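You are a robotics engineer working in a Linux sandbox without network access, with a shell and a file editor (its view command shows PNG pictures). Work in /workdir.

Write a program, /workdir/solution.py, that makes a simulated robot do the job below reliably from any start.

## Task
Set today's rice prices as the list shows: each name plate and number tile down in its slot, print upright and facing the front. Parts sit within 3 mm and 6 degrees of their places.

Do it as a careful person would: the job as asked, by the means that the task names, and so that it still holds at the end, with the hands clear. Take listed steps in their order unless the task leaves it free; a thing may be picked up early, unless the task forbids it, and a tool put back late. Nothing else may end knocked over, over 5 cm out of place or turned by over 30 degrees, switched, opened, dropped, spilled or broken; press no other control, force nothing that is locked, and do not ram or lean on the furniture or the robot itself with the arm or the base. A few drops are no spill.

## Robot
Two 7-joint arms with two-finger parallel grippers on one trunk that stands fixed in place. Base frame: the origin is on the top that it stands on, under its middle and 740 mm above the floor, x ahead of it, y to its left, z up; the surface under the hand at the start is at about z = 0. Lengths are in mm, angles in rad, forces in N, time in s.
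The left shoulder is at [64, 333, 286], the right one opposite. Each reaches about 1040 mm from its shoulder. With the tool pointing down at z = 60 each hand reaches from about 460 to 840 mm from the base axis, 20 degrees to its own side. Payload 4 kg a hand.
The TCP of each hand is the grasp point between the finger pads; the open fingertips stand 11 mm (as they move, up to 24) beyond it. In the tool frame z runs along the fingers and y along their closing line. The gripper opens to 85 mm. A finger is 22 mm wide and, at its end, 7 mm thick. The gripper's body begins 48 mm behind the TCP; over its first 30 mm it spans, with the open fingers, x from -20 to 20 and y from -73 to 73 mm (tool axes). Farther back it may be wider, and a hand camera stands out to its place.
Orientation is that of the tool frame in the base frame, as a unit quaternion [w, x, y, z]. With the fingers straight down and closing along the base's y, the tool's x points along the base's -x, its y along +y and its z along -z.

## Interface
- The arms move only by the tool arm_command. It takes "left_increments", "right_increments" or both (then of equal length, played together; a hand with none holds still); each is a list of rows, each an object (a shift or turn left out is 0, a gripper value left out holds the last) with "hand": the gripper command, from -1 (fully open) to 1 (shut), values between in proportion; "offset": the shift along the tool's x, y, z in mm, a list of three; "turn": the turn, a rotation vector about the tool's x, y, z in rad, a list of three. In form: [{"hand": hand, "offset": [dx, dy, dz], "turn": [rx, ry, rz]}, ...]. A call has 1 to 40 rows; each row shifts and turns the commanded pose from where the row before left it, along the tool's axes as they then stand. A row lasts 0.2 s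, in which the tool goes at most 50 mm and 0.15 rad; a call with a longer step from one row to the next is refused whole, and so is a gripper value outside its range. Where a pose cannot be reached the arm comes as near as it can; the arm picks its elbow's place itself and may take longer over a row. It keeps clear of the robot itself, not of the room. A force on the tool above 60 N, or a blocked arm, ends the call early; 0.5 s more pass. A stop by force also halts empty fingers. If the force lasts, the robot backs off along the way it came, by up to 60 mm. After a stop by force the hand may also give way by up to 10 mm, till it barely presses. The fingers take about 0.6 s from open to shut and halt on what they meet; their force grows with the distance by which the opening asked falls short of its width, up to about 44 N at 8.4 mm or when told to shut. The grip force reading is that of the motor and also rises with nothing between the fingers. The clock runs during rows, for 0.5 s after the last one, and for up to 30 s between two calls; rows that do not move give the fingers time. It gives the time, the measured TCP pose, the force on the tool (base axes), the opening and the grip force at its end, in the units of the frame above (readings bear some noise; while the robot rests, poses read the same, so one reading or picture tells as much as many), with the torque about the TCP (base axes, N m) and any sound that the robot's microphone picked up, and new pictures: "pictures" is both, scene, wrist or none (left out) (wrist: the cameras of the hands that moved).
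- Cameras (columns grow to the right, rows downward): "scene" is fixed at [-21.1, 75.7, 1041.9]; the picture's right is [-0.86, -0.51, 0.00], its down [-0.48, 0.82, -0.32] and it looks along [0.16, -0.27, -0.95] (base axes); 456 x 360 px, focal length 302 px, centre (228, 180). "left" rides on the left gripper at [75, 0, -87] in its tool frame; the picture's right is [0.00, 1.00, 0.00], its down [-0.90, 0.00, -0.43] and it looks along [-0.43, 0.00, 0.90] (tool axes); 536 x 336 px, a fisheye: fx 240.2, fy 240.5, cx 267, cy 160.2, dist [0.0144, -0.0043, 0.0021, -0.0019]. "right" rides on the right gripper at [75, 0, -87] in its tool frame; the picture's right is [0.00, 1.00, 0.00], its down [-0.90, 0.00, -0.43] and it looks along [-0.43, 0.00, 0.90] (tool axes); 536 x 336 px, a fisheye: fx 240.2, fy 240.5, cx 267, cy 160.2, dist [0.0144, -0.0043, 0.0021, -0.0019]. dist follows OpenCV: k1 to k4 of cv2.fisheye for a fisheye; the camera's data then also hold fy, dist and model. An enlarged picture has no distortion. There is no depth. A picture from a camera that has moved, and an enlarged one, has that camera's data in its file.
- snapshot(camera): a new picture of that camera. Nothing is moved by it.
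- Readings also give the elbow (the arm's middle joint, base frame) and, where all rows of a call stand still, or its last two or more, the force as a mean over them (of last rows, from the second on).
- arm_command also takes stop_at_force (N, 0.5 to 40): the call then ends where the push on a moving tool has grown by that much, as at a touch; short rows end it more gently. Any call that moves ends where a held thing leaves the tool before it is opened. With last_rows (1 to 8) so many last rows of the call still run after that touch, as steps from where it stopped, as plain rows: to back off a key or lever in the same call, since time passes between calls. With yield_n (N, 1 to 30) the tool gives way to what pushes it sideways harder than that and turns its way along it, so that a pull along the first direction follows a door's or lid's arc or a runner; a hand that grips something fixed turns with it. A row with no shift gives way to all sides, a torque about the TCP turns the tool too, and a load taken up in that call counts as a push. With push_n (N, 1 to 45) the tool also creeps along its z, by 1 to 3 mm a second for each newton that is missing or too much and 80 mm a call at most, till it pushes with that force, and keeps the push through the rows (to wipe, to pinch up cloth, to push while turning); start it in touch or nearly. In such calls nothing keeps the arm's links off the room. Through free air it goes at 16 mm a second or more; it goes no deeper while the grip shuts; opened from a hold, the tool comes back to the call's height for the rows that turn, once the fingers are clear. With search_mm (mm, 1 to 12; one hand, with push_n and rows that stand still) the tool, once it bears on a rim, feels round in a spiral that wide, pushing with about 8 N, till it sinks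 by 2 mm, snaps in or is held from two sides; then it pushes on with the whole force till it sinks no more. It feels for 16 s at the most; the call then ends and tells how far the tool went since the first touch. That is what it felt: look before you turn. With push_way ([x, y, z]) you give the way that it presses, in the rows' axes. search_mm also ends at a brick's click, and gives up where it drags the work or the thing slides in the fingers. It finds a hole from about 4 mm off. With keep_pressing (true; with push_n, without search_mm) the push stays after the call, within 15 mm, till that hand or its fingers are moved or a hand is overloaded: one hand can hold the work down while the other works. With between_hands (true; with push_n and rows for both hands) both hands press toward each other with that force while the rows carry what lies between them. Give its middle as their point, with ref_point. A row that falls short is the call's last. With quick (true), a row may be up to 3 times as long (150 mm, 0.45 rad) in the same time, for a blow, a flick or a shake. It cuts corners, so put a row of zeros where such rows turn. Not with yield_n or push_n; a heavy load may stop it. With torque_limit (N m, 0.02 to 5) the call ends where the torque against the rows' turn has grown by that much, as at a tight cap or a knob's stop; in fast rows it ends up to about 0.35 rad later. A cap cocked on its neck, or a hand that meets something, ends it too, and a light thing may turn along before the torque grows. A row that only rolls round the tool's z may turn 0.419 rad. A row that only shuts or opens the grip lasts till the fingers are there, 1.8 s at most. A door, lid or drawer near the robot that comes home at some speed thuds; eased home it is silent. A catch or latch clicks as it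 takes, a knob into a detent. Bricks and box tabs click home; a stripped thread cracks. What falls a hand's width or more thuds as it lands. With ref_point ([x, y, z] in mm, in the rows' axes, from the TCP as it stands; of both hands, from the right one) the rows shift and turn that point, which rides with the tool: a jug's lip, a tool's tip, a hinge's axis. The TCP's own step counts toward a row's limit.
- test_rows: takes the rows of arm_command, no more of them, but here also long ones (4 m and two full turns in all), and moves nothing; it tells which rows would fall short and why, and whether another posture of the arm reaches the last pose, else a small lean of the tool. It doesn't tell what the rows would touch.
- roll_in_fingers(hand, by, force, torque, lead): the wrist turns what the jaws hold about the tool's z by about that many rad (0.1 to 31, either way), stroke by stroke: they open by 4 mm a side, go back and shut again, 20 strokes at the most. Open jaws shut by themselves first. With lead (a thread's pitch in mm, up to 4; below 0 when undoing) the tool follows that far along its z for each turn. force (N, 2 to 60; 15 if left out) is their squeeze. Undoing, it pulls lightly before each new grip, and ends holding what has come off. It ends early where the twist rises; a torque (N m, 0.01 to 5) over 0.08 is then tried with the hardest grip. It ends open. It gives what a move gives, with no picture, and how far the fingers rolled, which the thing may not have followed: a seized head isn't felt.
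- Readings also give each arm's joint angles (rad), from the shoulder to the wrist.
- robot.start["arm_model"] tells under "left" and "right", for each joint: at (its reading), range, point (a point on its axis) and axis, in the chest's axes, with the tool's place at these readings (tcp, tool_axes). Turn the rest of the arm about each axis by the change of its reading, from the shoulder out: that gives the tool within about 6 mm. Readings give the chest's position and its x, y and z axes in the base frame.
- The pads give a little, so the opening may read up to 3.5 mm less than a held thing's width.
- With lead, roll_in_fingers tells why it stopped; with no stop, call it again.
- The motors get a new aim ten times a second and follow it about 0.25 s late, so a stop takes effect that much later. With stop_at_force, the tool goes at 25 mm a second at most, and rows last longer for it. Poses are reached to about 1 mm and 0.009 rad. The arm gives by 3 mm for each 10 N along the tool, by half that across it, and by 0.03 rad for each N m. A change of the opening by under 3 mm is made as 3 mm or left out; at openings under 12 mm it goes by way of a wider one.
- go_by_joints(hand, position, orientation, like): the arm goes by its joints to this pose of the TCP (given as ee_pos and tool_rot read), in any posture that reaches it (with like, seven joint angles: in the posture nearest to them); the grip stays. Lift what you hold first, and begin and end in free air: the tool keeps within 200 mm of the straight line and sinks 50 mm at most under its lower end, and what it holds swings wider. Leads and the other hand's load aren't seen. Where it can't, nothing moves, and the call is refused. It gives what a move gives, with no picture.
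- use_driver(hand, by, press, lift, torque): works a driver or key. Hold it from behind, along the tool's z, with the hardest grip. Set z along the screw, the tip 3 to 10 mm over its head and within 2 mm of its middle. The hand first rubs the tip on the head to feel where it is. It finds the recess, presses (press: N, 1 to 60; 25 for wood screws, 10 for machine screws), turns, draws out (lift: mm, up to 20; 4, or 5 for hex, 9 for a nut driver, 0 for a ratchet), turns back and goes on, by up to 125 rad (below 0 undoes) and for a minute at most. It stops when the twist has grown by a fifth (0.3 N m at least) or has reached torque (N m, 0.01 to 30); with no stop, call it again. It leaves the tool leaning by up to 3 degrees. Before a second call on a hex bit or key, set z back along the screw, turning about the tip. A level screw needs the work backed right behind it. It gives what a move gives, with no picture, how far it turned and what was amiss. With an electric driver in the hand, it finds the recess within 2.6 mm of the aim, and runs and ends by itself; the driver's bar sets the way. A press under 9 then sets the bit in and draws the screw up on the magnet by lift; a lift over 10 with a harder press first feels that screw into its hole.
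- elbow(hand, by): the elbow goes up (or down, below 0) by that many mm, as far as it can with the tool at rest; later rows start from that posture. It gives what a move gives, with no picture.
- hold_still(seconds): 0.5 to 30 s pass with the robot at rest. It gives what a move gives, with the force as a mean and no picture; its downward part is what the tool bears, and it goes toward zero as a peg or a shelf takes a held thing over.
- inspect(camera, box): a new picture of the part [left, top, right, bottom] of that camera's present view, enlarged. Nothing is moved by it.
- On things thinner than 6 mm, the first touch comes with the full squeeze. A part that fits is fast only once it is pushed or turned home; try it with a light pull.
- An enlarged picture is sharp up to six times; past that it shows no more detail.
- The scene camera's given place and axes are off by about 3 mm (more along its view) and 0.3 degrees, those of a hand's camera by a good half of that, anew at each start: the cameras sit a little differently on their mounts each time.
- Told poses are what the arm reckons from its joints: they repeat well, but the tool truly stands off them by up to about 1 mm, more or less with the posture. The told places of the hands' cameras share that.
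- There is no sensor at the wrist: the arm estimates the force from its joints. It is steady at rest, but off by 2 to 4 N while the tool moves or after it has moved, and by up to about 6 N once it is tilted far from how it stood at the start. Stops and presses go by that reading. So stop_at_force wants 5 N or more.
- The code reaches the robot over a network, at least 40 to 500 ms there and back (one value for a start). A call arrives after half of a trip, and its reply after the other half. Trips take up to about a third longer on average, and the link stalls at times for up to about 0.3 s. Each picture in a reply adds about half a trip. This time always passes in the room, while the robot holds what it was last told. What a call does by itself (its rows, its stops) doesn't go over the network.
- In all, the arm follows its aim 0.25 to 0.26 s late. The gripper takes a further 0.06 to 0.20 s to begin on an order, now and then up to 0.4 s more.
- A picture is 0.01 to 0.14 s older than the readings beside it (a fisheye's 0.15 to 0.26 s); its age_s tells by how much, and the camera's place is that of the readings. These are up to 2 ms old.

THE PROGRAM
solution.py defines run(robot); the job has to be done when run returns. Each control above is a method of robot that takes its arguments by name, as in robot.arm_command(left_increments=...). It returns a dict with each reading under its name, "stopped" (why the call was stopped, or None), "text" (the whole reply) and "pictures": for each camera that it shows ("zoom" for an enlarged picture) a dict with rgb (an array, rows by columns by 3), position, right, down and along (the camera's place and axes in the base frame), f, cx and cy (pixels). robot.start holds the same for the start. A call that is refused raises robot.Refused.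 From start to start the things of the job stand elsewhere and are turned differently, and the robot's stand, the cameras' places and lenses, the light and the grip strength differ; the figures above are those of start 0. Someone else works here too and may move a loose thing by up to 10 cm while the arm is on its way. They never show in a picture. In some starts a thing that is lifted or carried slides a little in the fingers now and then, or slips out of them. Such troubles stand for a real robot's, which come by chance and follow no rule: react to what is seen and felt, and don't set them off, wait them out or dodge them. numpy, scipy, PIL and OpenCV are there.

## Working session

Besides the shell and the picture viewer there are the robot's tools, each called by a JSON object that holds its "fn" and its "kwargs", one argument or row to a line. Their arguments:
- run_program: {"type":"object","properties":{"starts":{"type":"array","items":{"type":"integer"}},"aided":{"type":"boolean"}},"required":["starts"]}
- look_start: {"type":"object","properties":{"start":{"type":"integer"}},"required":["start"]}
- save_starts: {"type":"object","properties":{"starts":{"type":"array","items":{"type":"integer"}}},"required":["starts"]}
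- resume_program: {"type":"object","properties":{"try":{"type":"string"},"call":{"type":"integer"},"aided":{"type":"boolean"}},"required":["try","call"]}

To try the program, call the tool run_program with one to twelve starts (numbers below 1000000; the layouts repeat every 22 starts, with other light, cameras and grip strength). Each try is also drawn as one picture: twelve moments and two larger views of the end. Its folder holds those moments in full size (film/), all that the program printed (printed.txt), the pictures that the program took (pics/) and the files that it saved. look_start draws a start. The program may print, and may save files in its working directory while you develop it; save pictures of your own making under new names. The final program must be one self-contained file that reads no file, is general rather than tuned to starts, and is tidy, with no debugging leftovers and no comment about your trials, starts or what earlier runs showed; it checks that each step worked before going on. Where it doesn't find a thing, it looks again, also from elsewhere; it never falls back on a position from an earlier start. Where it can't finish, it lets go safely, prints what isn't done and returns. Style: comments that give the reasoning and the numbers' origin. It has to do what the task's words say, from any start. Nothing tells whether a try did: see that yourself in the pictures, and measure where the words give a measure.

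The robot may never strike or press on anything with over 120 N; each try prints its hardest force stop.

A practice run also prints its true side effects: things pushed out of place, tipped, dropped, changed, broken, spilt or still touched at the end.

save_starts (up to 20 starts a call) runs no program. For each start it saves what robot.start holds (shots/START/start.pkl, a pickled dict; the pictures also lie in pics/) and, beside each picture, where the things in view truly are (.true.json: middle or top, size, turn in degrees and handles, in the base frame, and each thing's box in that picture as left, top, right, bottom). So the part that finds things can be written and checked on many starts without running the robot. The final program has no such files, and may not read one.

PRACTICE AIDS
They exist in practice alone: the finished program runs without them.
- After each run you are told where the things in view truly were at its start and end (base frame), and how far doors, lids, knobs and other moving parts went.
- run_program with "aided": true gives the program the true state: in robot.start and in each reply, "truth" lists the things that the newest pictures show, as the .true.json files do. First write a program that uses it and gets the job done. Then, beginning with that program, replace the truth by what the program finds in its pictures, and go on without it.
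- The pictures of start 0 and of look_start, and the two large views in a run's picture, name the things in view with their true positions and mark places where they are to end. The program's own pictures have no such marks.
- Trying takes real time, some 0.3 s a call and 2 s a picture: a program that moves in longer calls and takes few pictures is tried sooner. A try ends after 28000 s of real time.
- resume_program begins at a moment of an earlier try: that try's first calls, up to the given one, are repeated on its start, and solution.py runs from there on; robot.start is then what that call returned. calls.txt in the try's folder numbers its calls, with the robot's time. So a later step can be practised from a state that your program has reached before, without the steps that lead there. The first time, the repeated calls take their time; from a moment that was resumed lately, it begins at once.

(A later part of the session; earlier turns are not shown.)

```bash
cd /workdir && ls && wc -l src/*.py && cat build.sh && cat src/a_geom.py src/b_arm.py
```

```text
__pycache__
base.py
boardfit.pkl
boards.pkl
build.sh
cam.py
cases.pkl
dev.py
ed.py
exp
keep
mont.py
old
pics
runs
sheet.py
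shots
solution.py
src
start0
t1.py
t10.py
t11.py
t12.py
t13.py
t14.py
t15.py
t16.py
t17.py
t18.py
t2.py
t20.py
t21.py
t22.py
t23.py
t24.py
t25.py
t26.py
t27.py
t28.py
t29.py
t3.py
t30.py
t31.py
t32.py
t33.py
t34.py
t35.py
t36.py
t37.py
t38.py
t39.py
t4.py
t40.py
t5.py
t6.py
t7.py
t8.py
t9.py
view
   192 src/a_geom.py
   222 src/b_arm.py
   118 src/c_pic.py
   252 src/d_fit.py
   175 src/e_loose.py
   127 src/f_body.py
    87 src/g_grips.py
   208 src/h_world.py
   242 src/i_plan.py
   285 src/j_survey.py
   303 src/k_job.py
    83 src/z_dev.py
  2294 total
#!/bin/bash
# ./build.sh [test file]: the development build; ./build.sh final: the real one
cd /workdir
if [ "$1" = final ]; then cat src/[a-y]_*.py src/run.py > solution.py
elif [ -n "$1" ]; then cat src/[a-y]_*.py > solution.py; sed "/^#TEST/r $1" src/z_dev.py >> solution.py
else cat src/[a-y]_*.py src/z_dev.py > solution.py; fi
python3 -m py_compile solution.py
"""Set the rice prices: read the list, then move each plate and tile from its holder to its slot.

The list's cells have the colours of the pieces that they ask for. Each piece is pinched by its
faces, carried upright and lowered into its slot, with a look before and after each of these steps.
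One that slips out is searched for, picked up as it lies and, if need be, passed to the other hand.

Lengths are in mm and angles in rad. A pose is a 4x4 matrix in the base frame. Board, holders,
list and pieces all have x to the right as seen from their front, y to their back and z up.
"""
import contextlib
import functools
import itertools

import cv2
import numpy as np
from scipy.ndimage import gaussian_filter, gaussian_filter1d
from scipy.optimize import least_squares, linear_sum_assignment
from scipy.spatial.distance import cdist
from scipy.spatial.transform import Rotation

HANDS = ("left", "right")
UP = np.array([0.0, 0.0, 1.0])


class Trouble(Exception):
    """A step did not work; the text says what was seen or felt."""


class NoWay(Trouble):
    """No posture or path was found, or the robot refused it."""


class Hopeless(Trouble):
    """All has been tried that trying again would try."""


# ---------------------------------------------------------------------------- poses and boxes
def pose(at=(0, 0, 0), turn=(0, 0, 0)):
    """The pose with this place and this rotation vector."""
    result = np.eye(4)
    result[:3, :3] = Rotation.from_rotvec(np.array(turn, float)).as_matrix()
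    result[:3, 3] = at
    return result


def pose_of_axes(at, x, y, z):
    result = np.eye(4)
    result[:3] = np.column_stack([x, y, z, at])
    return result


def flat_pose(x, y, yaw):
    return pose((x, y, 0), (0, 0, yaw))


def yaw_of(frame):
    return np.arctan2(frame[1, 0], frame[0, 0])


def raised(frame, by):
    return pose((0, 0, by)) @ frame


def backed(tool, by):
    """The tool drawn back along its fingers."""
    return tool @ pose((0, 0, -by))


def nudged(frame, change):
    """The pose shifted along and turned about its own axes."""
    return frame @ pose(change[:3], change[3:])


def inverse(frame):
    return np.linalg.inv(frame)


def apply(frame, points):
    return np.asarray(points, float) @ frame[:3, :3].T + frame[:3, 3]


def turn_of(frame):
    return Rotation.from_matrix(frame[:3, :3]).as_rotvec()


def gap(one, other):
    """The distance and the angle between two poses."""
    step = inverse(one) @ other
    return np.linalg.norm(step[:3, 3]), np.linalg.norm(turn_of(step))


def close_to(one, other, distance, angle):
    return np.all(np.array(gap(one, other)) < (distance, angle))


def unit(vectors):
    return vectors / np.maximum(np.linalg.norm(vectors, axis=-1, keepdims=True), 1e-9)


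def direction(bearing, dip):
    """The unit vector with this bearing that points this far below the level, in degrees."""
    bearing, dip = np.radians([bearing, dip])
    return np.array([np.cos(bearing) * np.cos(dip), np.sin(bearing) * np.cos(dip), -np.sin(dip)])


def ramp(values, zero, one):
    return np.clip((values - zero) / (one - zero), 0, 1).astype(np.float32)


def grid(*axes):
    return np.stack(np.meshgrid(*axes, indexing="ij"), -1).reshape(-1, len(axes)).astype(float)


def block(foot, size):
    """A box, as (pose of its middle, half sizes), that stands on the pose foot."""
    return foot @ pose((0, 0, size[2] / 2)), np.array(size, float) / 2


def placed(frame, boxes):
    return [(frame @ middle, half) for middle, half in boxes]


def grown(boxes, by):
    return [(middle, half + by) for middle, half in boxes]


def shell(boxes, spacing):
    """Points on the boxes' surfaces, corners included, at most spacing apart."""
    points = []
    for middle, half in boxes:
        lattice = grid(*[np.linspace(-1, 1, int(2 * size / spacing) + 2) for size in half])
        points.append(apply(middle, lattice[np.abs(lattice).max(1) == 1] * half))
    return np.concatenate(points)


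def outside(points, boxes):
    """How far each point lies outside the nearest box; below 0 within one."""
    columns = np.reshape(points, (-1, 3)).T.copy()
    least = np.full(columns.shape[1], np.inf)
    for middle, half in boxes:
        beyond = np.abs(middle[:3, :3].T @ (columns - middle[:3, 3:])) - half[:, None]
        least = np.minimum(least, np.sqrt((np.maximum(beyond, 0) ** 2).sum(0)) + np.minimum(beyond.max(0), 0))
    return least.reshape(np.shape(points)[:-1])


# ---------------------------------------------------------------------------- the things
# All sizes were measured in enlarged pictures of the hand cameras. A piece's frame is at its middle.
THICK, HEIGHT = 7.0, 56.0
SIZE = {"plate": np.array([100.0, THICK, HEIGHT]), "tile": np.array([40.0, THICK, HEIGHT])}
PRINT_WIDTH = {"plate": 82.0, "tile": 20.0}
# A box looks the same after these half turns; only the print tells them apart.
FLIPS = [pose(turn=np.pi * np.array(axis)) for axis in ((0, 0, 0), (0, 0, 1), (0, 1, 0), (1, 0, 0))]

SOCKET = 12.0                        # depth of a slot; its 2 mm lead-in catches a piece 2.4 mm off
STEP_RUN, BOARD_WIDTH = 46.0, 248.0
TREADS = [((step - 1.5) * STEP_RUN, 22.0 + 24.0 * step) for step in range(4)]    # as (y, z)
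# The slots, from the low step up and from left to right, as (kind, pose of the piece).
SLOTS = [(kind, pose((x, y, z + HEIGHT / 2)))
         for y, z in TREADS for kind, x in (("plate", -56.5), ("tile", 36.5), ("tile", 90.5))]
STEP_BOXES = [block(pose((0, y, 0)), (BOARD_WIDTH, STEP_RUN, z)) for y, z in TREADS]
RIM_BOXES = [block(raised(slot, -HEIGHT / 2), (SIZE[kind][0] + 9.3, THICK + 8.9, SOCKET)) for kind, slot in SLOTS]

# A holder is a base with rows of sockets, in which the pieces' feet stand 20 above the table.
BASES = {"plate": (242.0, 110.0, 18.0), "tile": (210.0, 144.0, 18.0)}
SEAT_ROWS = {"plate": ((-60, 60), (-28, 28)), "tile": ((-70, 0, 70), (-50, 0, 50))}
SEATS = {kind: [pose((x, y, 20 + HEIGHT / 2)) for y in ys for x in xs] for kind, (xs, ys) in SEAT_ROWS.items()}
SEAT_BOXES = {kind: [block(raised(seat, -2 - HEIGHT / 2), (SIZE[kind][0] + 11, THICK + 10.4, SOCKET))
                     for seat in seats] for kind, seats in SEATS.items()}

# The list is a 420 x 300 sheet that leans back by 30 degrees on two ribs and a base plate. Its
# cells, as (left, right, bottom, top) on the sheet, come in the order of SLOTS.
SHEET = pose((0, -96, 86), (-np.radians(30.5), 0, 0))
CELLS = [(left, right, 15 + 65 * row, 68 + 65 * row)
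         for row in range(4) for left, right in ((-126, 44), (65, 120), (133, 188))]
LIST_BOXES = [block(SHEET @ pose((0, 3, 0)), (420, 6, 300)), block(pose(), (348, 202, 4))]
LIST_BOXES += [block(pose((x, 5, 0)), (10, 190, 86)) for x in (-120, 120)]

BODIES = {"board": STEP_BOXES + RIM_BOXES, "list": LIST_BOXES}
BODIES.update({kind: [block(pose(), size)] + SEAT_BOXES[kind] for kind, size in BASES.items()})
SOCKETS = {("board", number): slot for number, slot in enumerate(SLOTS)}
SOCKETS.update({(kind, number): (kind, seat) for kind in SEATS for number, seat in enumerate(SEATS[kind])})
CLUTTER_TOP = 95.0                   # the cartons, 90 high, are the tallest things that are not modelled


def piece_box(frame, kind):
    return frame, SIZE[kind] / 2


def on_sheet(points):
    return apply(SHEET, np.insert(np.array(points, float), 1, 0, axis=-1))


# ---------------------------------------------------------------------------- the arms
WIDE = 85.0    # the gripper's full opening


def fingertip(opening):
    """How far the fingertips stand beyond the TCP: they ride on 57 mm links, 11 when open, 24 when shut."""
    return np.sqrt(57 ** 2 - (opening / 2 - 5.7) ** 2) - 32.6


def hand_boxes(opening):
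    """The hand's shape in the tool frame, as the other hand's camera shows it."""
    inner, tip = opening / 2, fingertip(opening)
    boxes = [block(pose((0, 0, -98)), (40, 80, 50)), block(pose((0, 0, -155)), (76, 76, 60)),    # palm and wrist
             block(pose((81, 0, -118)), (34, 34, 40)), block(pose((-42, 0, -119)), (32, 34, 40))]    # cameras
    knuckle = np.array([56 + 0.04 * opening, -62 - 0.25 * opening])
    links = (((inner + 23, tip - 48), knuckle, 28), ((inner + 9, tip - 46), (13, -74), 40), ((31, -80), knuckle, 14))
    for side in (-1, 1):
        boxes += [block(pose((0, side * (inner + 3.5), tip - 38)), (22, 7, 38)),
                  block(pose((0, side * (inner + 9.5), tip - 41)), (20, 6, 34)),
                  block(pose((0, side * (inner + 15), tip - 56)), (28, 28, 17))]
        for one, other, width in links:
            (y, z), (run, rise) = np.add(one, other) / 2, np.subtract(other, one)
            boxes.append((pose((0, side * y, z), (np.arctan2(-side * run, rise), 0, 0)),
                          np.array([width, 13, np.hypot(run, rise) + 12]) / 2))
    return boxes


# For quick checks, balls (x, y, z, radius) in the tool frame cover the same shape and the arm's end.
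WRIST_BALLS = np.array([(0, 0, -255, 48), (0, 0, -205, 46), (0, 0, -160, 46), (52, 22, -165, 30), (52, -22, -165, 30)])
HAND_BALLS = np.r_[WRIST_BALLS, [(0, 0, -112, 44), (84, 0, -103, 28), (50, 0, -112, 22), (-42, 0, -99, 27),
                                 (0, 48, -70, 19), (0, -48, -70, 19), (0, 0, -70, 26)]].astype(float)


def finger_balls(opening):
    inner, tip = opening / 2, fingertip(opening)
    return np.array([ball for side in (-1, 1) for ball in
                     ((0, side * (inner + 14), tip - 52, 23), (0, side * (inner + 5), tip - 14, 17))])


# The trunk's mast leans back from the base's origin and carries a head.
MAST_BALLS = np.array([(0, 0, 30, 50), (40, 0, 105, 40), (-40, 0, 105, 45), (-120, -15, 820, 115)]
                      + [(-160 * t, 0, 120 + 590 * t, 30) for t in np.linspace(0, 1, 15)], float)


class Arm:
    """Kinematics from robot.start["arm_model"]. With all joints at zero the arm stands straight
    up, and its axes are z, y, z, y, z, y, z: a shoulder, an elbow and a wrist."""

    def __init__(self, name, start):
        model = start["arm_model"][name]
        self.name = name
        self.low, self.high = np.array(model["range"]).T
        chain = pose_of_axes(start["chest position"], *start["chest axes"])
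        axes, points = [], []
        for axis, point, reading in zip(unit(np.array(model["axis"])), np.array(model["point"]), model["at"]):
            axes.append(chain[:3, :3] @ axis)
            points.append(apply(chain, point))
            chain = chain @ pose(point, -reading * axis) @ pose(-point)
        self.axes, self.points = np.array(axes), np.array(points)
        self.twists = np.zeros((7, 4, 4))    # each joint's motion per rad
        self.twists[:, :3, :3] = np.cross(np.eye(3), self.axes[:, None])
        self.twists[:, :3, 3] = np.cross(self.points, self.axes)
        self.tool = chain @ pose_of_axes(model["tcp"], *model["tool_axes"])
        self.signs = np.sign(self.axes.sum(1))
        self.shoulder, elbow, wrist = self.points[[1, 3, 5]]
        self.upper, self.fore = elbow[2] - self.shoulder[2], wrist[2] - elbow[2]
        self.hand_length = self.tool[2, 3] - wrist[2]
        # The links are about 46 thick, and their housings bulge at the joints.
        self.column = np.array([(*self.points[0, :2], z, 47 + 13 * ramp(z, 160, 280)) for z in range(30, 290, 25)])
        self.links = [(1, self.shoulder + UP * self.upper * t, r) for t, r in
                      ((0.2, 56), (0.36, 50), (0.52, 48), (0.68, 52), (0.84, 60), (1, 66))]
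        self.links += [(3, elbow + UP * self.fore * t, r) for t, r in
                       ((0.22, 60), (0.42, 50), (0.62, 48), (0.82, 52), (1, 58))]

    def chain(self, joints):
        """For each link and posture the motion from the zero posture (Rodrigues), and the tool's poses."""
        angles, twists = joints.T[..., None, None], self.twists[:, None]
        steps = np.eye(4) + np.sin(angles) * twists + (1 - np.cos(angles)) * (twists @ twists)
        motions = np.array(list(itertools.accumulate(steps, np.matmul)))
        return motions, motions[-1] @ self.tool

    def tool_at(self, joints):
        return self.chain(np.array([joints], float))[1][0]

    def balls(self, joints, tool_balls):
        """The middles (postures, balls, 3) and the radii of the balls that cover the moving links."""
        motions, tools = self.chain(joints)
        links = [motions[link][:, :3, :3] @ point + motions[link][:, :3, 3] for link, point, _ in self.links]
        hand = tool_balls[:, :3] @ tools[:, :3, :3].transpose(0, 2, 1) + tools[:, None, :3, 3]
        radii = np.r_[[radius for _, _, radius in self.links], tool_balls[:, 3]]
        return np.concatenate([np.stack(links, 1), hand], 1), radii

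    def follow(self, joints, target):
        """Bring each posture to the target by the least joint motion; tells which got there."""
        for _ in range(8):
            motions, tools = self.chain(joints)
            # A lever of 300 makes shifts and turns weigh alike.
            turn = Rotation.from_matrix(target[:3, :3] @ tools[:, :3, :3].transpose(0, 2, 1)).as_rotvec()
            error = np.c_[(target[:3, 3] - tools[:, :3, 3]) / 300, turn]
            there = np.linalg.norm(error, axis=1) < 1e-3
            if there.all():
                break
            axes = np.einsum("jnab,jb->nja", motions[..., :3, :3], self.axes)
            points = np.einsum("jnab,jb->nja", motions[..., :3, :], np.c_[self.points, np.ones(7)])
            jacobian = np.concatenate([np.cross(axes, tools[:, None, :3, 3] - points) / 300, axes], 2)
            normal = jacobian.transpose(0, 2, 1) @ jacobian + 1e-4 * np.eye(6)
            joints = joints + np.clip((jacobian @ np.linalg.solve(normal, error[..., None]))[..., 0], -0.3, 0.3)
        return joints, there

    def postures(self, target):
        """Postures that reach the target with the elbow up or to a side and the wrist either way.
        The closed form leaves out the few mm by which the axes miss each other; follow mends that."""
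        reach = target[:3, 3] - self.hand_length * target[:3, 2] - self.shoulder
        bend = (reach @ reach - self.upper ** 2 - self.fore ** 2) / (2 * self.upper * self.fore)
        if not np.cos(self.high[3]) < bend < 1:
            return np.zeros((0, 7))
        q4 = np.arccos(bend)
        q3 = np.linspace(-1.65, 1.65, 23)
        q3 = q3[np.abs(self.fore * np.sin(q4) * np.sin(q3)) < np.hypot(*reach[:2])]
        ahead, aside = self.fore * np.sin(q4) * np.array([np.cos(q3), np.sin(q3)])
        out = np.sqrt(reach[0] ** 2 + reach[1] ** 2 - aside ** 2)
        q2 = np.arctan2(out, reach[2]) - np.arctan2(ahead, self.upper + self.fore * bend)
        q1 = np.arctan2(reach[1], reach[0]) - np.arctan2(aside, out)
        joints = np.column_stack([q1, q2, q3, q4 + 0 * q3, 0 * q3, 0 * q3, 0 * q3])
        rest = self.chain(joints * self.signs)[0][3][:, :3, :3].transpose(0, 2, 1) \
            @ target[:3, :3] @ self.tool[:3, :3].T
        joints[:, 4] = np.arctan2(rest[:, 1, 2], rest[:, 0, 2])
        joints[:, 5] = np.arccos(np.clip(rest[:, 2, 2], -1, 1))
        joints[:, 6] = np.arctan2(rest[:, 2, 1], -rest[:, 2, 0])
        flipped = joints * (1, 1, 1, 1, 1, -1, 1) + (0, 0, 0, 0, np.pi, 0, np.pi)
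        joints, there = self.follow(np.r_[joints, flipped] * self.signs, target)
        joints = (joints[there] + np.pi) % (2 * np.pi) - np.pi
        return joints[self.margin(joints) > 0.03]

    def margin(self, joints):
        return np.minimum(joints - self.low, self.high - joints).min(-1)

    def strain(self, joints):
        """A cost that grows near a joint's end, a straight elbow or wrist, and with a low elbow."""
        near_end = np.maximum(0.35 - np.minimum(joints - self.low, self.high - joints), 0) / 0.35
        straight = np.maximum(0.6 - joints[:, 3], 0) / 0.6 + 0.5 * np.maximum(0.3 - np.abs(joints[:, 5]), 0) / 0.3
        return 4 * (near_end ** 2).sum(1) + 4 * straight ** 2 + 0.5 * joints[:, 2] ** 2


class Room:
    """What one arm has to keep clear of: boxes, balls (the mast and the other arm), the table's
    clutter, the bounds of the work in x and y, and postures in which it has met something."""

    def __init__(self, arm, boxes, balls, bounds, blocked):
        self.arm, self.boxes, self.balls, self.bounds, self.blocked = arm, boxes, balls, bounds, blocked

    def clearance(self, joints, load=None):
        """The least free distance for each posture. On the way, load gives the balls of the fingers
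        and what they hold. Without it the hand is at work, close to things by design, and only the
        arm is checked against those."""
        middles, radii = self.arm.balls(joints, HAND_BALLS if load is None else np.r_[HAND_BALLS, load])
        links = len(self.arm.links)
        arm = slice(links + len(WRIST_BALLS) if load is None else None)

        def between(some, balls):
            apart = cdist(middles[:, some].reshape(-1, 3), balls[:, :3]) - balls[:, 3]
            return (apart.min(1).reshape(len(joints), -1) - radii[some]).min(1)

        # A hand at work may go below the clutter's top; a load is carried just above it.
        floor = np.full(len(radii), CLUTTER_TOP)
        floor[links + 2:] = 0 if load is None else CLUTTER_TOP - 20
        inside = np.minimum(middles[..., :2] - self.bounds[0], self.bounds[1] - middles[..., :2]).min(2)
        free = [(middles[..., 2] - radii - floor).min(1), (inside - radii).min(1),
                (outside(middles[:, arm], self.boxes) - radii[arm]).min(1),
                between(slice(None), self.balls), between(slice(links - 2, None), self.arm.column),
                (np.linalg.norm(middles[:, links:, None] - middles[:, None, :5], axis=-1)    # hand and upper arm
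                 - radii[links:, None] - radii[:5]).min((1, 2))]
        free += [200 * (np.abs(joints - posture).max(1) - 0.3) for posture in self.blocked]
        return np.min(free, axis=0)

    def way(self, begin, end, load):
        """Postures from begin to end between which the joints can go straight: at once, by a raised
        middle, or else as two random trees find them (RRT-connect)."""
        ends = np.array([begin, end])
        at_ends = self.clearance(ends, load)

        def is_open(*nodes):
            joints = np.concatenate([np.linspace(one, other, int(np.abs(other - one).max() / 0.04) + 2)
                                     for one, other in zip(nodes, nodes[1:])])
            # 12 mm to spare; near an end that has less, the demand grows by 30 mm for each rad.
            demand = (at_ends - 3 + 30 * np.abs(joints[:, None] - ends).max(2)).min(1)
            return np.all(self.clearance(joints, load) >= np.minimum(demand, 12))

        if is_open(begin, end):
            return [begin, end]
        middle = ends.mean(0)
        for rise in (30, 60, 100, 150):
            (via,), (there,) = self.arm.follow(middle[None], raised(self.arm.tool_at(middle), rise))
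            if there and self.arm.margin(via) > 0.05 and is_open(begin, via, end):
                return [begin, via, end]
        chance = np.random.default_rng(0)
        low = np.maximum(ends.min(0) - 0.8, self.arm.low + 0.08)
        high = np.minimum(ends.max(0) + 0.8, self.arm.high - 0.08)
        trees = [[[begin]], [[end]]]     # each node is kept as the whole way from its root

        def nearest(tree, joints):
            return min(tree, key=lambda way: np.abs(way[-1] - joints).sum())

        for attempt in range(1500):
            growing, other = trees[attempt % 2], trees[1 - attempt % 2]
            aim = chance.uniform(low, high)
            way = nearest(growing, aim)
            node = way[-1] + (aim - way[-1]) * min(1, chance.uniform(0.1, 0.7) / np.abs(aim - way[-1]).max())
            if not is_open(way[-1], node):
                continue
            growing.append(way + [node])
            rest = nearest(other, node)
            if is_open(node, rest[-1]):
                whole = (growing[-1] + rest[::-1])[::1 if attempt % 2 == 0 else -1]
                short = [0]
                while short[-1] < len(whole) - 1:
                    short.append(next((k for k in range(len(whole) - 1, short[-1] + 1, -1)
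                                       if is_open(whole[short[-1]], whole[k])), short[-1] + 1))
                return [whole[k] for k in short]
        raise NoWay(f"the {self.arm.name} arm finds no free way")
```

```bash
cd /workdir && cat src/f_body.py src/g_grips.py src/h_world.py
```

```text
# ---------------------------------------------------------------------------- the robot's controls
def other_hand(hand):
    return HANDS[1 - HANDS.index(hand)]


class Body:
    """The robot's moves and cameras, and its newest readings."""

    def __init__(self, robot):
        self.robot, self.reading = robot, dict(robot.start)
        self.arms = {hand: Arm(hand, robot.start) for hand in HANDS}
        pictures = robot.start["pictures"]
        self.cast = {camera: colour_cast(data["rgb"]) for camera, data in pictures.items()}
        self.mount = {camera: np.eye(4) for camera in pictures}
        self.lens = {hand: Picture(pictures[hand]) for hand in HANDS}
        self.eye = {hand: inverse(self.tool(hand)) @ self.lens[hand].told for hand in HANDS}

    def call(self, control, **arguments):
        try:
            reply = getattr(self.robot, control)(**arguments)
        except self.robot.Refused as refusal:
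            raise NoWay(str(refusal)) from refusal
        self.reading.update(reply)
        return reply

    def tool(self, hand):
        turn = Rotation.from_quat(np.roll(self.reading[f"{hand}_tool_rot"], -1))
        return pose(self.reading[f"{hand}_ee_pos"], turn.as_rotvec())

    def down(self, hand):
        """The way down, in the tool's axes."""
        return (-self.tool(hand)[2, :3]).tolist()

    def joints(self, hand):
        return np.array(self.reading[f"{hand}_joint angles"], float)

    def opening(self, hand):
        return min(self.reading[f"{hand}_gripper_width"], WIDE)

    def arm_balls(self, hand, joints, tool_balls):
        middles, radii = self.arms[hand].balls(joints[None], tool_balls)
        return np.r_[np.c_[middles[0], radii], self.arms[hand].column]

    def rows(self, hand, rows, **options):
        return self.call("arm_command", **{f"{hand}_increments": rows}, **options)["stopped"]

    def glide(self, hand, *targets, speed=100.0, rest=0, **options):
        """Go straight from pose to pose, then stand for rest rows. Returns why it stopped, or None."""
        rows, now = [], self.tool(hand)
        for target in targets:
            shift, turn = target[:3, 3] - now[:3, 3], turn_of(inverse(now) @ target)
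            count = int(max(np.linalg.norm(shift) / (0.2 * speed), np.linalg.norm(turn) / 0.1)) + 1
            for k in range(count):
                axes = (now @ pose(turn=turn * k / count))[:3, :3]
                rows.append({"offset": (shift @ axes / count).tolist(), "turn": (turn / count).tolist()})
            now = target
        rows += [{}] * rest
        for first in range(0, len(rows), 40):
            stopped = self.rows(hand, rows[first:first + 40], **options)
            if stopped:
                return stopped
        return None

    def reach(self, hand, *targets, within=4.0):
        """Glide through free air, and make good what the arm misses the last pose by."""
        for _ in range(3):
            stopped = self.glide(hand, *targets, rest=1)
            if stopped:
                raise Trouble(f"the {hand} hand was {stopped}")
            targets = targets[-1:]
            distance, angle = gap(self.tool(hand), targets[0])
            if distance + 50 * angle < within:    # a piece's foot is about 50 from the TCP
                return
        if distance + 50 * angle > within + 1.5:
            raise Trouble(f"the {hand} hand stays {distance:.1f} mm and {angle:.3f} rad off its aim")

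    def feel(self, hand, target):
        """Go slowly to the target or till a touch; returns how far short the tool is. 10 N is twice
        the force reading's drift and half of what it takes to slide a piece in the fingers."""
        self.glide(hand, target, speed=20, stop_at_force=10)
        return gap(self.tool(hand), target)[0]

    def set_opening(self, hand, width):
        if abs(self.opening(hand) - width) > 3:
            self.rows(hand, [{"hand": 1 - 2 * width / WIDE}, {}])

    def swing(self, hand, joints):
        """One move by the joints; returns why it stopped, or None. The control wants the tool near the
        straight line (200 aside, 50 below), so a move that bulges by half of that is made in halves.
        So is one that it refuses, down to steps of 0.1 rad."""
        arm, begin = self.arms[hand], self.joints(hand)
        track = arm.chain(np.linspace(begin, joints, 13))[1][:, :3, 3]
        bulge = np.linalg.norm(track - np.linspace(track[0], track[-1], 13), axis=1).max()
        if bulge < 100 and track[:, 2].min() > track[[0, -1], 2].min() - 25:
            target = arm.tool_at(joints)
            quaternion = np.roll(Rotation.from_matrix(target[:3, :3]).as_quat(), 1)
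            try:
                return self.call("go_by_joints", hand=hand, position=target[:3, 3].tolist(),
                                 orientation=quaternion.tolist(), like=joints.tolist())["stopped"]
            except NoWay as refusal:
                if np.abs(joints - begin).max() < 0.1:
                    return f"refused: {refusal}"
        return self.swing(hand, (begin + joints) / 2) or self.swing(hand, joints)

    def picture(self, camera, data):
        """The picture with the robot's shape, less the camera's own housing. The balls fit loosely
        in places, so they are taken 8 larger."""
        boxes = [box for hand in HANDS for box in placed(self.tool(hand), hand_boxes(self.opening(hand)))
                 if outside(np.array(data["position"]), [box]) > 10]
        balls = np.concatenate([MAST_BALLS] + [self.arm_balls(hand, self.joints(hand), WRIST_BALLS) for hand in HANDS])
        return Picture(data, self.mount[camera], self.cast[camera], boxes, balls + (0, 0, 0, 8))

    def snapshot(self, camera):
        return self.picture(camera, self.call("snapshot", camera=camera)["pictures"][camera])

    def zoom(self, hand, points):
        """An enlarged picture of these points. It is a flat projection, which stretches badly
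        beyond about 45 degrees (190 px) from the lens's axis, so the box stays within that."""
        lens = self.lens[hand]
        low, high = np.maximum(lens.centre - 190, 0), np.minimum(lens.centre + 190, lens.size)
        pixels = np.clip(lens.project(points, self.tool(hand) @ self.eye[hand] @ self.mount[hand]), low, high)
        middle = (pixels.min(0) + pixels.max(0)) / 2
        half = np.maximum(pixels.max(0) - middle + 4, 45)    # 45 makes it six times as large
        box = np.r_[np.maximum(middle - half, 0), np.minimum(middle + half, lens.size)].astype(int).tolist()
        return self.picture(hand, self.call("inspect", camera=hand, box=box)["pictures"]["zoom"])


# ---------------------------------------------------------------------------- grips
# A grip is the tool's pose in the piece's frame.
PAD = 37.0    # the pads' length; they are 22 wide
# How much wider than the piece the fingers come and go: as much as the next row allows, or where room
# is short, twice the 2 mm by which a place may be off on each side.
ROOMY, TIGHT = 14.0, 8.0


def pinched(kind, grip):
    """The piece's size between the fingers."""
    return SIZE[kind][np.abs(grip[:3, 1]).argmax()]


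def gape(kind, grip):
    return pinched(kind, grip) + ROOMY


@functools.cache
def hand_shell(opening):
    """Points on the hand, close enough together that no piece fits between them."""
    return shell(hand_boxes(opening), THICK - 0.5)


def hand_gap(tool, opening, boxes, backs):
    """The least distance of the hand from the boxes, with the hand drawn back by each of backs."""
    points = apply(tool, np.concatenate([hand_shell(opening) - back * UP for back in backs]))
    near = [box for box in boxes if outside(points[::40], [box]).min() < 40]    # a rough sieve, for speed
    return outside(points, near).min()


@functools.cache
def grips(kind):
    """All ways to pinch a piece, as (cost, grip), the firmest first."""
    size, axes, found = SIZE[kind], np.eye(3), []

    def add(cost, point, closing, way, beyond):
        """The fingers point along way and end so far beyond the point."""
        grip = pose_of_axes(point + (beyond - fingertip(size @ closing)) * way, np.cross(closing, way), closing, way)
        if hand_gap(grip, gape(kind, grip), [piece_box(np.eye(4), kind)], [0]) > 3:
            found.extend((cost, flip @ grip) for flip in FLIPS)

    # By the faces, from the top or from an end. With the pads' middle 14 under the top, the fingertips
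    # stay 11 above the socket. A shallow grip serves where there is no room for that.
    for edge, along in ((2, 0), (0, 2)):
        spare = size[along] / 2 - 14
        for offset, depth, tilt in itertools.product((0, -spare, spare), (14, -2), np.radians(np.arange(-60, 61, 10))):
            way = np.sin(tilt) * axes[along] - np.cos(tilt) * axes[edge]
            cost = 0.3 * (edge == 0) + abs(offset) / 20 + 2.5 * (depth < 0) + tilt ** 2
            if depth > 0 or abs(tilt) < 0.6:
                add(cost, (size[edge] / 2 - depth) * axes[edge] + offset * axes[along], axes[1], way, PAD / 2)
    # By the edges, from a face or, leaning more, from an end. On a piece that lies flat the fingertips'
    # lower corner stops 1 above the table.
    for across, along in [(2, 0)] + ([(0, 2)] if size[0] < WIDE else []):
        spare = size[along] / 2 - 14
        for offset, tilt in itertools.product((0, -spare, spare), np.radians(np.arange(-90, 91, 15))):
            way = np.sin(tilt) * axes[along] + np.cos(tilt) * axes[1]
            add(3 + abs(offset) / 40, offset * axes[along], axes[across], way, 12)
            if abs(tilt) < 0.8:
                beyond = (THICK / 2 - 1 - 11 * abs(np.sin(tilt))) / np.cos(tilt)
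                add(3.5 + abs(offset) / 40 + 3 * abs(tilt), offset * axes[along], axes[across], way, beyond)
    return sorted(found, key=lambda option: option[0])


def makeshift_grips(kind, frame, chance):
    """Random grips from above, as (cost, grip), for a piece in a tight place. The pads' tips lie somewhere
    on the sides to be pinched; 70 square mm of a pad, a strip 3 mm deep, is the least that may hold."""
    half, found = SIZE[kind] / 2, []
    pad = grid(np.arange(-10, 11, 2), [0], 0.5 - np.arange(1, PAD + 1))    # from the tip's middle; 2 square mm each
    for closing in np.eye(3)[half < WIDE / 2]:
        down = -frame[2, :3] + chance.normal(size=(400, 3)) * chance.random((400, 1)) * 0.6
        for way, tip in zip(unit(down * (1 - closing)), chance.uniform(-half, half, (400, 3)) * (1 - closing)):
            side = closing * chance.choice((-1, 1))
            grip = pose_of_axes(tip, np.cross(side, way), side, way)
            touching = [point for point in apply(grip, pad) if np.all(np.abs(point) < half)]
            if 2 * len(touching) > 70:
                cost = 3 + 300 / len(touching) + np.linalg.norm(np.mean(touching, axis=0)) / 30
                found.append((cost, backed(grip, fingertip(2 * half @ closing))))
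    return [(cost, grip) for cost, grip in found
            if hand_gap(grip, pinched(kind, grip) + TIGHT, [piece_box(np.eye(4), kind)], [0]) > 2]


def hands_gap(kind, one, other):
    """How near two hands come while each, open, comes to or leaves the piece that the other holds."""
    return min(hand_gap(moving, gape(kind, moving), placed(holding, hand_boxes(pinched(kind, holding))), (0, 20, 50))
               for moving, holding in ((one, other), (other, one)))


# ---------------------------------------------------------------------------- what stands where
AIM = pose(turn=(-np.radians(12), 0, 0))    # the fingers fill a picture's lower part, so a target belongs above its middle


class Piece:
    """A plate or tile. It is in a socket, or in a hand, or else at frame: exactly, or if lost, roughly."""

    def __init__(self, kind, socket):
        self.kind, self.home, self.socket = kind, socket, socket
        self.hand = self.grip = self.frame = None
        self.lost = self.shaky = False               # shaky: the grip has to be measured
        self.against = np.array([0.0, 99, 99, 99])   # the evidence against each of the FLIPS
        self.tone = self.density = None
        self.failed = []                             # tool poses in which it could not be taken

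    def __str__(self):
        return f"{self.kind} from seat {self.home[1] + 1}"

    def rest(self, frame, socket=None, lost=False):
        self.frame, self.socket, self.lost = frame, socket, lost
        self.hand, self.grip, self.shaky = None, None, False

    def doubt(self, frame, grip):
        """It could not be taken in this pose with this grip, so it has to be looked at again."""
        self.failed.append(frame @ grip)
        if self.hand:
            self.shaky = True
        else:
            self.rest(frame, lost=True)

    def likely_flips(self):
        """Those that no more than five rows of print speak against, beyond the best."""
        return [flip for flip, against in zip(FLIPS, self.against) if against <= self.against.min() + 5]

    def learn(self, against):
        """Add evidence on the print, and turn the piece's frame to the best of the FLIPS."""
        best = (self.against + against).argmin()
        self.against = (self.against + against)[np.arange(4) ^ best]    # the half turns combine like bits
        if self.hand:
            self.grip = FLIPS[best] @ self.grip
        else:
            self.frame = self.frame @ FLIPS[best]


class World(Body):
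    """The places of all things, and how the arms get about among them."""

    def __init__(self, robot):
        super().__init__(robot)
        self.frames, self.chance = {}, np.random.default_rng(0)
        self.pieces = [Piece(kind, socket) for socket, (kind, _) in SOCKETS.items() if socket[0] != "board"]
        self.parked, self.blocked = set(), {hand: [] for hand in HANDS}

    def call(self, control, **arguments):
        """Every reply is checked for a piece that has left the fingers, which then close in on nothing."""
        reply = super().call(control, **arguments)
        for piece in self.pieces:
            if piece.hand and "left the tool" in (reply["stopped"] or ""):
                super().call("hold_still", seconds=1.0)
                piece.shaky = True
            if piece.hand and not self.holds(piece.hand, piece.kind, piece.grip):
                piece.rest(self.where(piece), lost=True)
                raise Trouble("it slipped out of the fingers")
            if piece.hand and "left the tool" in (reply["stopped"] or ""):
                raise Trouble("it slid in the fingers")
        return reply

    def holds(self, hand, kind, grip):
        return -4 < self.opening(hand) - pinched(kind, grip) < 4    # the pads give by up to 3.5

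    def seat(self, socket):
        return self.frames[socket[0]] @ SOCKETS[socket][1]

    def where(self, piece):
        if piece.hand:
            return self.tool(piece.hand) @ inverse(piece.grip)
        return self.seat(piece.socket) if piece.socket else piece.frame

    def thing(self, owner):
        filled = [piece.socket[1] for piece in self.pieces if piece.socket and piece.socket[0] == owner]
        if owner in BASES:
            return holder_thing(owner, filled)
        return board_thing(filled) if owner == "board" else list_thing()

    def others(self, but):
        """The pieces whose places are known, but for this one or those that this owner has."""
        return [piece for piece in self.pieces if piece is not but and not piece.lost
                and (not piece.socket or piece.socket[0] in self.frames.keys() - {but})]

    def boxes(self, but=None):
        bodies = [box for owner, frame in self.frames.items() if owner != but for box in placed(frame, BODIES[owner])]
        return bodies + [piece_box(self.where(piece), piece.kind) for piece in self.others(but)]

    def held(self, hand):
        return next((piece for piece in self.pieces if piece.hand == hand), None)

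    def load(self, hand):
        """Balls in the tool frame that cover the fingers and what they hold."""
        balls, piece = finger_balls(self.opening(hand)), self.held(hand)
        if not piece:
            return balls
        half = SIZE[piece.kind] / 2 - 10
        middles = grid(np.linspace(-half[0], half[0], int(half[0] / 10) + 1), [0], (-half[2], half[2]))
        return np.r_[balls, np.c_[apply(inverse(piece.grip), middles), np.full(len(middles), 14)]]

    def bounds(self):
        """The corners of the space to work in. Walls may stand beyond the table, so the arms stay
        near where they began and near the things, and go no farther ahead than the list."""
        ys = [self.arms[hand].shoulder[1] + side * 170 for hand in HANDS for side in (1, -1)]
        ys += [self.robot.start[f"{hand}_ee_pos"][1] + side * 120 for hand in HANDS for side in (1, -1)]
        ys += [self.frames[kind][1, 3] + side * 340 for kind in BASES if kind in self.frames for side in (1, -1)]
        ys += [piece.frame[1, 3] + side * 110 for piece in self.pieces if piece.frame is not None for side in (1, -1)]
        return np.array([(-300, min(ys)), (self.frames["list"][0, 3] + 100 if "list" in self.frames else 700, max(ys))])

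    def room(self, hand, other_joints=None, close=False):
        """The room that this arm has, with the other arm where it is or in the given posture. close
        leaves out the other hand, which the caller checks by its exact shape."""
        other = other_hand(hand)
        balls = self.arm_balls(other, self.joints(other) if other_joints is None else other_joints,
                               WRIST_BALLS if close else np.r_[HAND_BALLS, self.load(other)])
        boxes = self.boxes(but=self.held(hand) or self.held(other))
        if "list" not in self.frames:    # the list, 345 high, may then be anywhere ahead
            boxes.append(block(pose((700, 0, 0)), (960, 3000, 345)))
        return Room(self.arms[hand], boxes, np.r_[balls, MAST_BALLS], self.bounds(), self.blocked[hand])

    def travel(self, hand, joints):
        """Go to a posture by a free way. An arm that meets something notes the place and goes back."""
        self.parked.discard(hand)
        for before, node in itertools.pairwise(self.room(hand).way(self.joints(hand), joints, self.load(hand))):
            stopped = self.swing(hand, node)
            if stopped:
                self.blocked[hand].append(self.joints(hand))
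                self.swing(hand, before)
                raise Trouble(f"the {hand} arm was {stopped}")
        self.call("hold_still", seconds=0.5)    # a picture may be 0.26 s older than its readings

    def best_posture(self, hand, choices, room):
        """Of the choices (cost, tool pose), the posture that is free, easy and near, as (cost, posture)."""
        arm, best = self.arms[hand], (np.inf, None)
        for cost, tool in sorted(choices, key=lambda choice: choice[0]):
            joints = arm.postures(tool) if cost < best[0] else []
            if len(joints):
                free = room.clearance(joints, self.load(hand))
                costs = cost + arm.strain(joints) + 0.3 * np.abs(joints - self.joints(hand)).max(1)
                costs += np.where(free > 25, 30 / np.maximum(free, 25), np.inf)
                if costs.min() < best[0]:
                    best = (costs.min(), joints[costs.argmin()])
        return best

    def park_posture(self, hand):
        """High up and out to the arm's own side, where the other arm never has to go."""
        if hand in self.parked:
            return self.joints(hand)
        at = self.arms[hand].shoulder + (250, 280 if hand == "left" else -280, 130)
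        at[1] = np.clip(at[1], *(self.bounds()[:, 1] + (130, -130)))
        choices = [(back / 40, pose(at - (back, 0, 0), (0, 0, roll)) @ pose(turn=(0, np.pi, 0)))
                   for back in (0, 80) for roll in np.arange(8) * np.pi / 4]
        room = Room(self.arms[hand], self.boxes(but=self.held(hand)), MAST_BALLS, self.bounds(), self.blocked[hand])
        joints = self.best_posture(hand, choices, room)[1]
        return self.joints(hand) if joints is None else joints

    def park(self, hand):
        if hand not in self.parked:
            self.travel(hand, self.park_posture(hand))
            self.parked.add(hand)

    def go(self, hand, joints):
        """Travel with the other arm parked. If this arm is in that one's way, it makes room first."""
        try:
            self.park(other_hand(hand))
        except NoWay:
            self.park(hand)
            self.park(other_hand(hand))
        self.travel(hand, joints)

    def planning_room(self, hand):
        return self.room(hand, self.park_posture(other_hand(hand)))

    def camera_poses(self, hand, target, way, distance, rolls):
        """Tool poses from which the camera looks at the target along way; rolls are the bearings of the
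        picture's right, in degrees."""
        rights = [direction(roll, 0) for roll in rolls]
        rights = [unit(right - (right @ way) * way) for right in rights if abs(right @ way) < 0.9]
        return [pose_of_axes(target - distance * way, right, np.cross(way, right), way) @ AIM @ inverse(self.eye[hand])
                for right in rights]

    def views(self, target, distance, ways, hands=HANDS, rolls=range(0, 360, 45), apart=20):
        """Bring a camera to look at the target, again and again, and yield its hand each time. ways are
        (cost, direction); each view is so many degrees apart from those before it."""
        while True:
            options = []
            for hand in hands:
                choices = [(cost, tool) for cost, way in ways
                           for tool in self.camera_poses(hand, target, way, distance, rolls)]
                cost, joints = self.best_posture(hand, choices, self.planning_room(hand))
                options.append((cost + (hand in self.parked), hand, joints))
            _, hand, joints = min(options, key=lambda option: option[0])
            if joints is None:
                return
            used = unit(target - (self.arms[hand].tool_at(joints) @ self.eye[hand])[:3, 3])
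            ways = [(cost, way) for cost, way in ways if way @ used < np.cos(np.radians(apart))]
            try:
                self.go(hand, joints)
            except NoWay:
                continue
            yield hand
```

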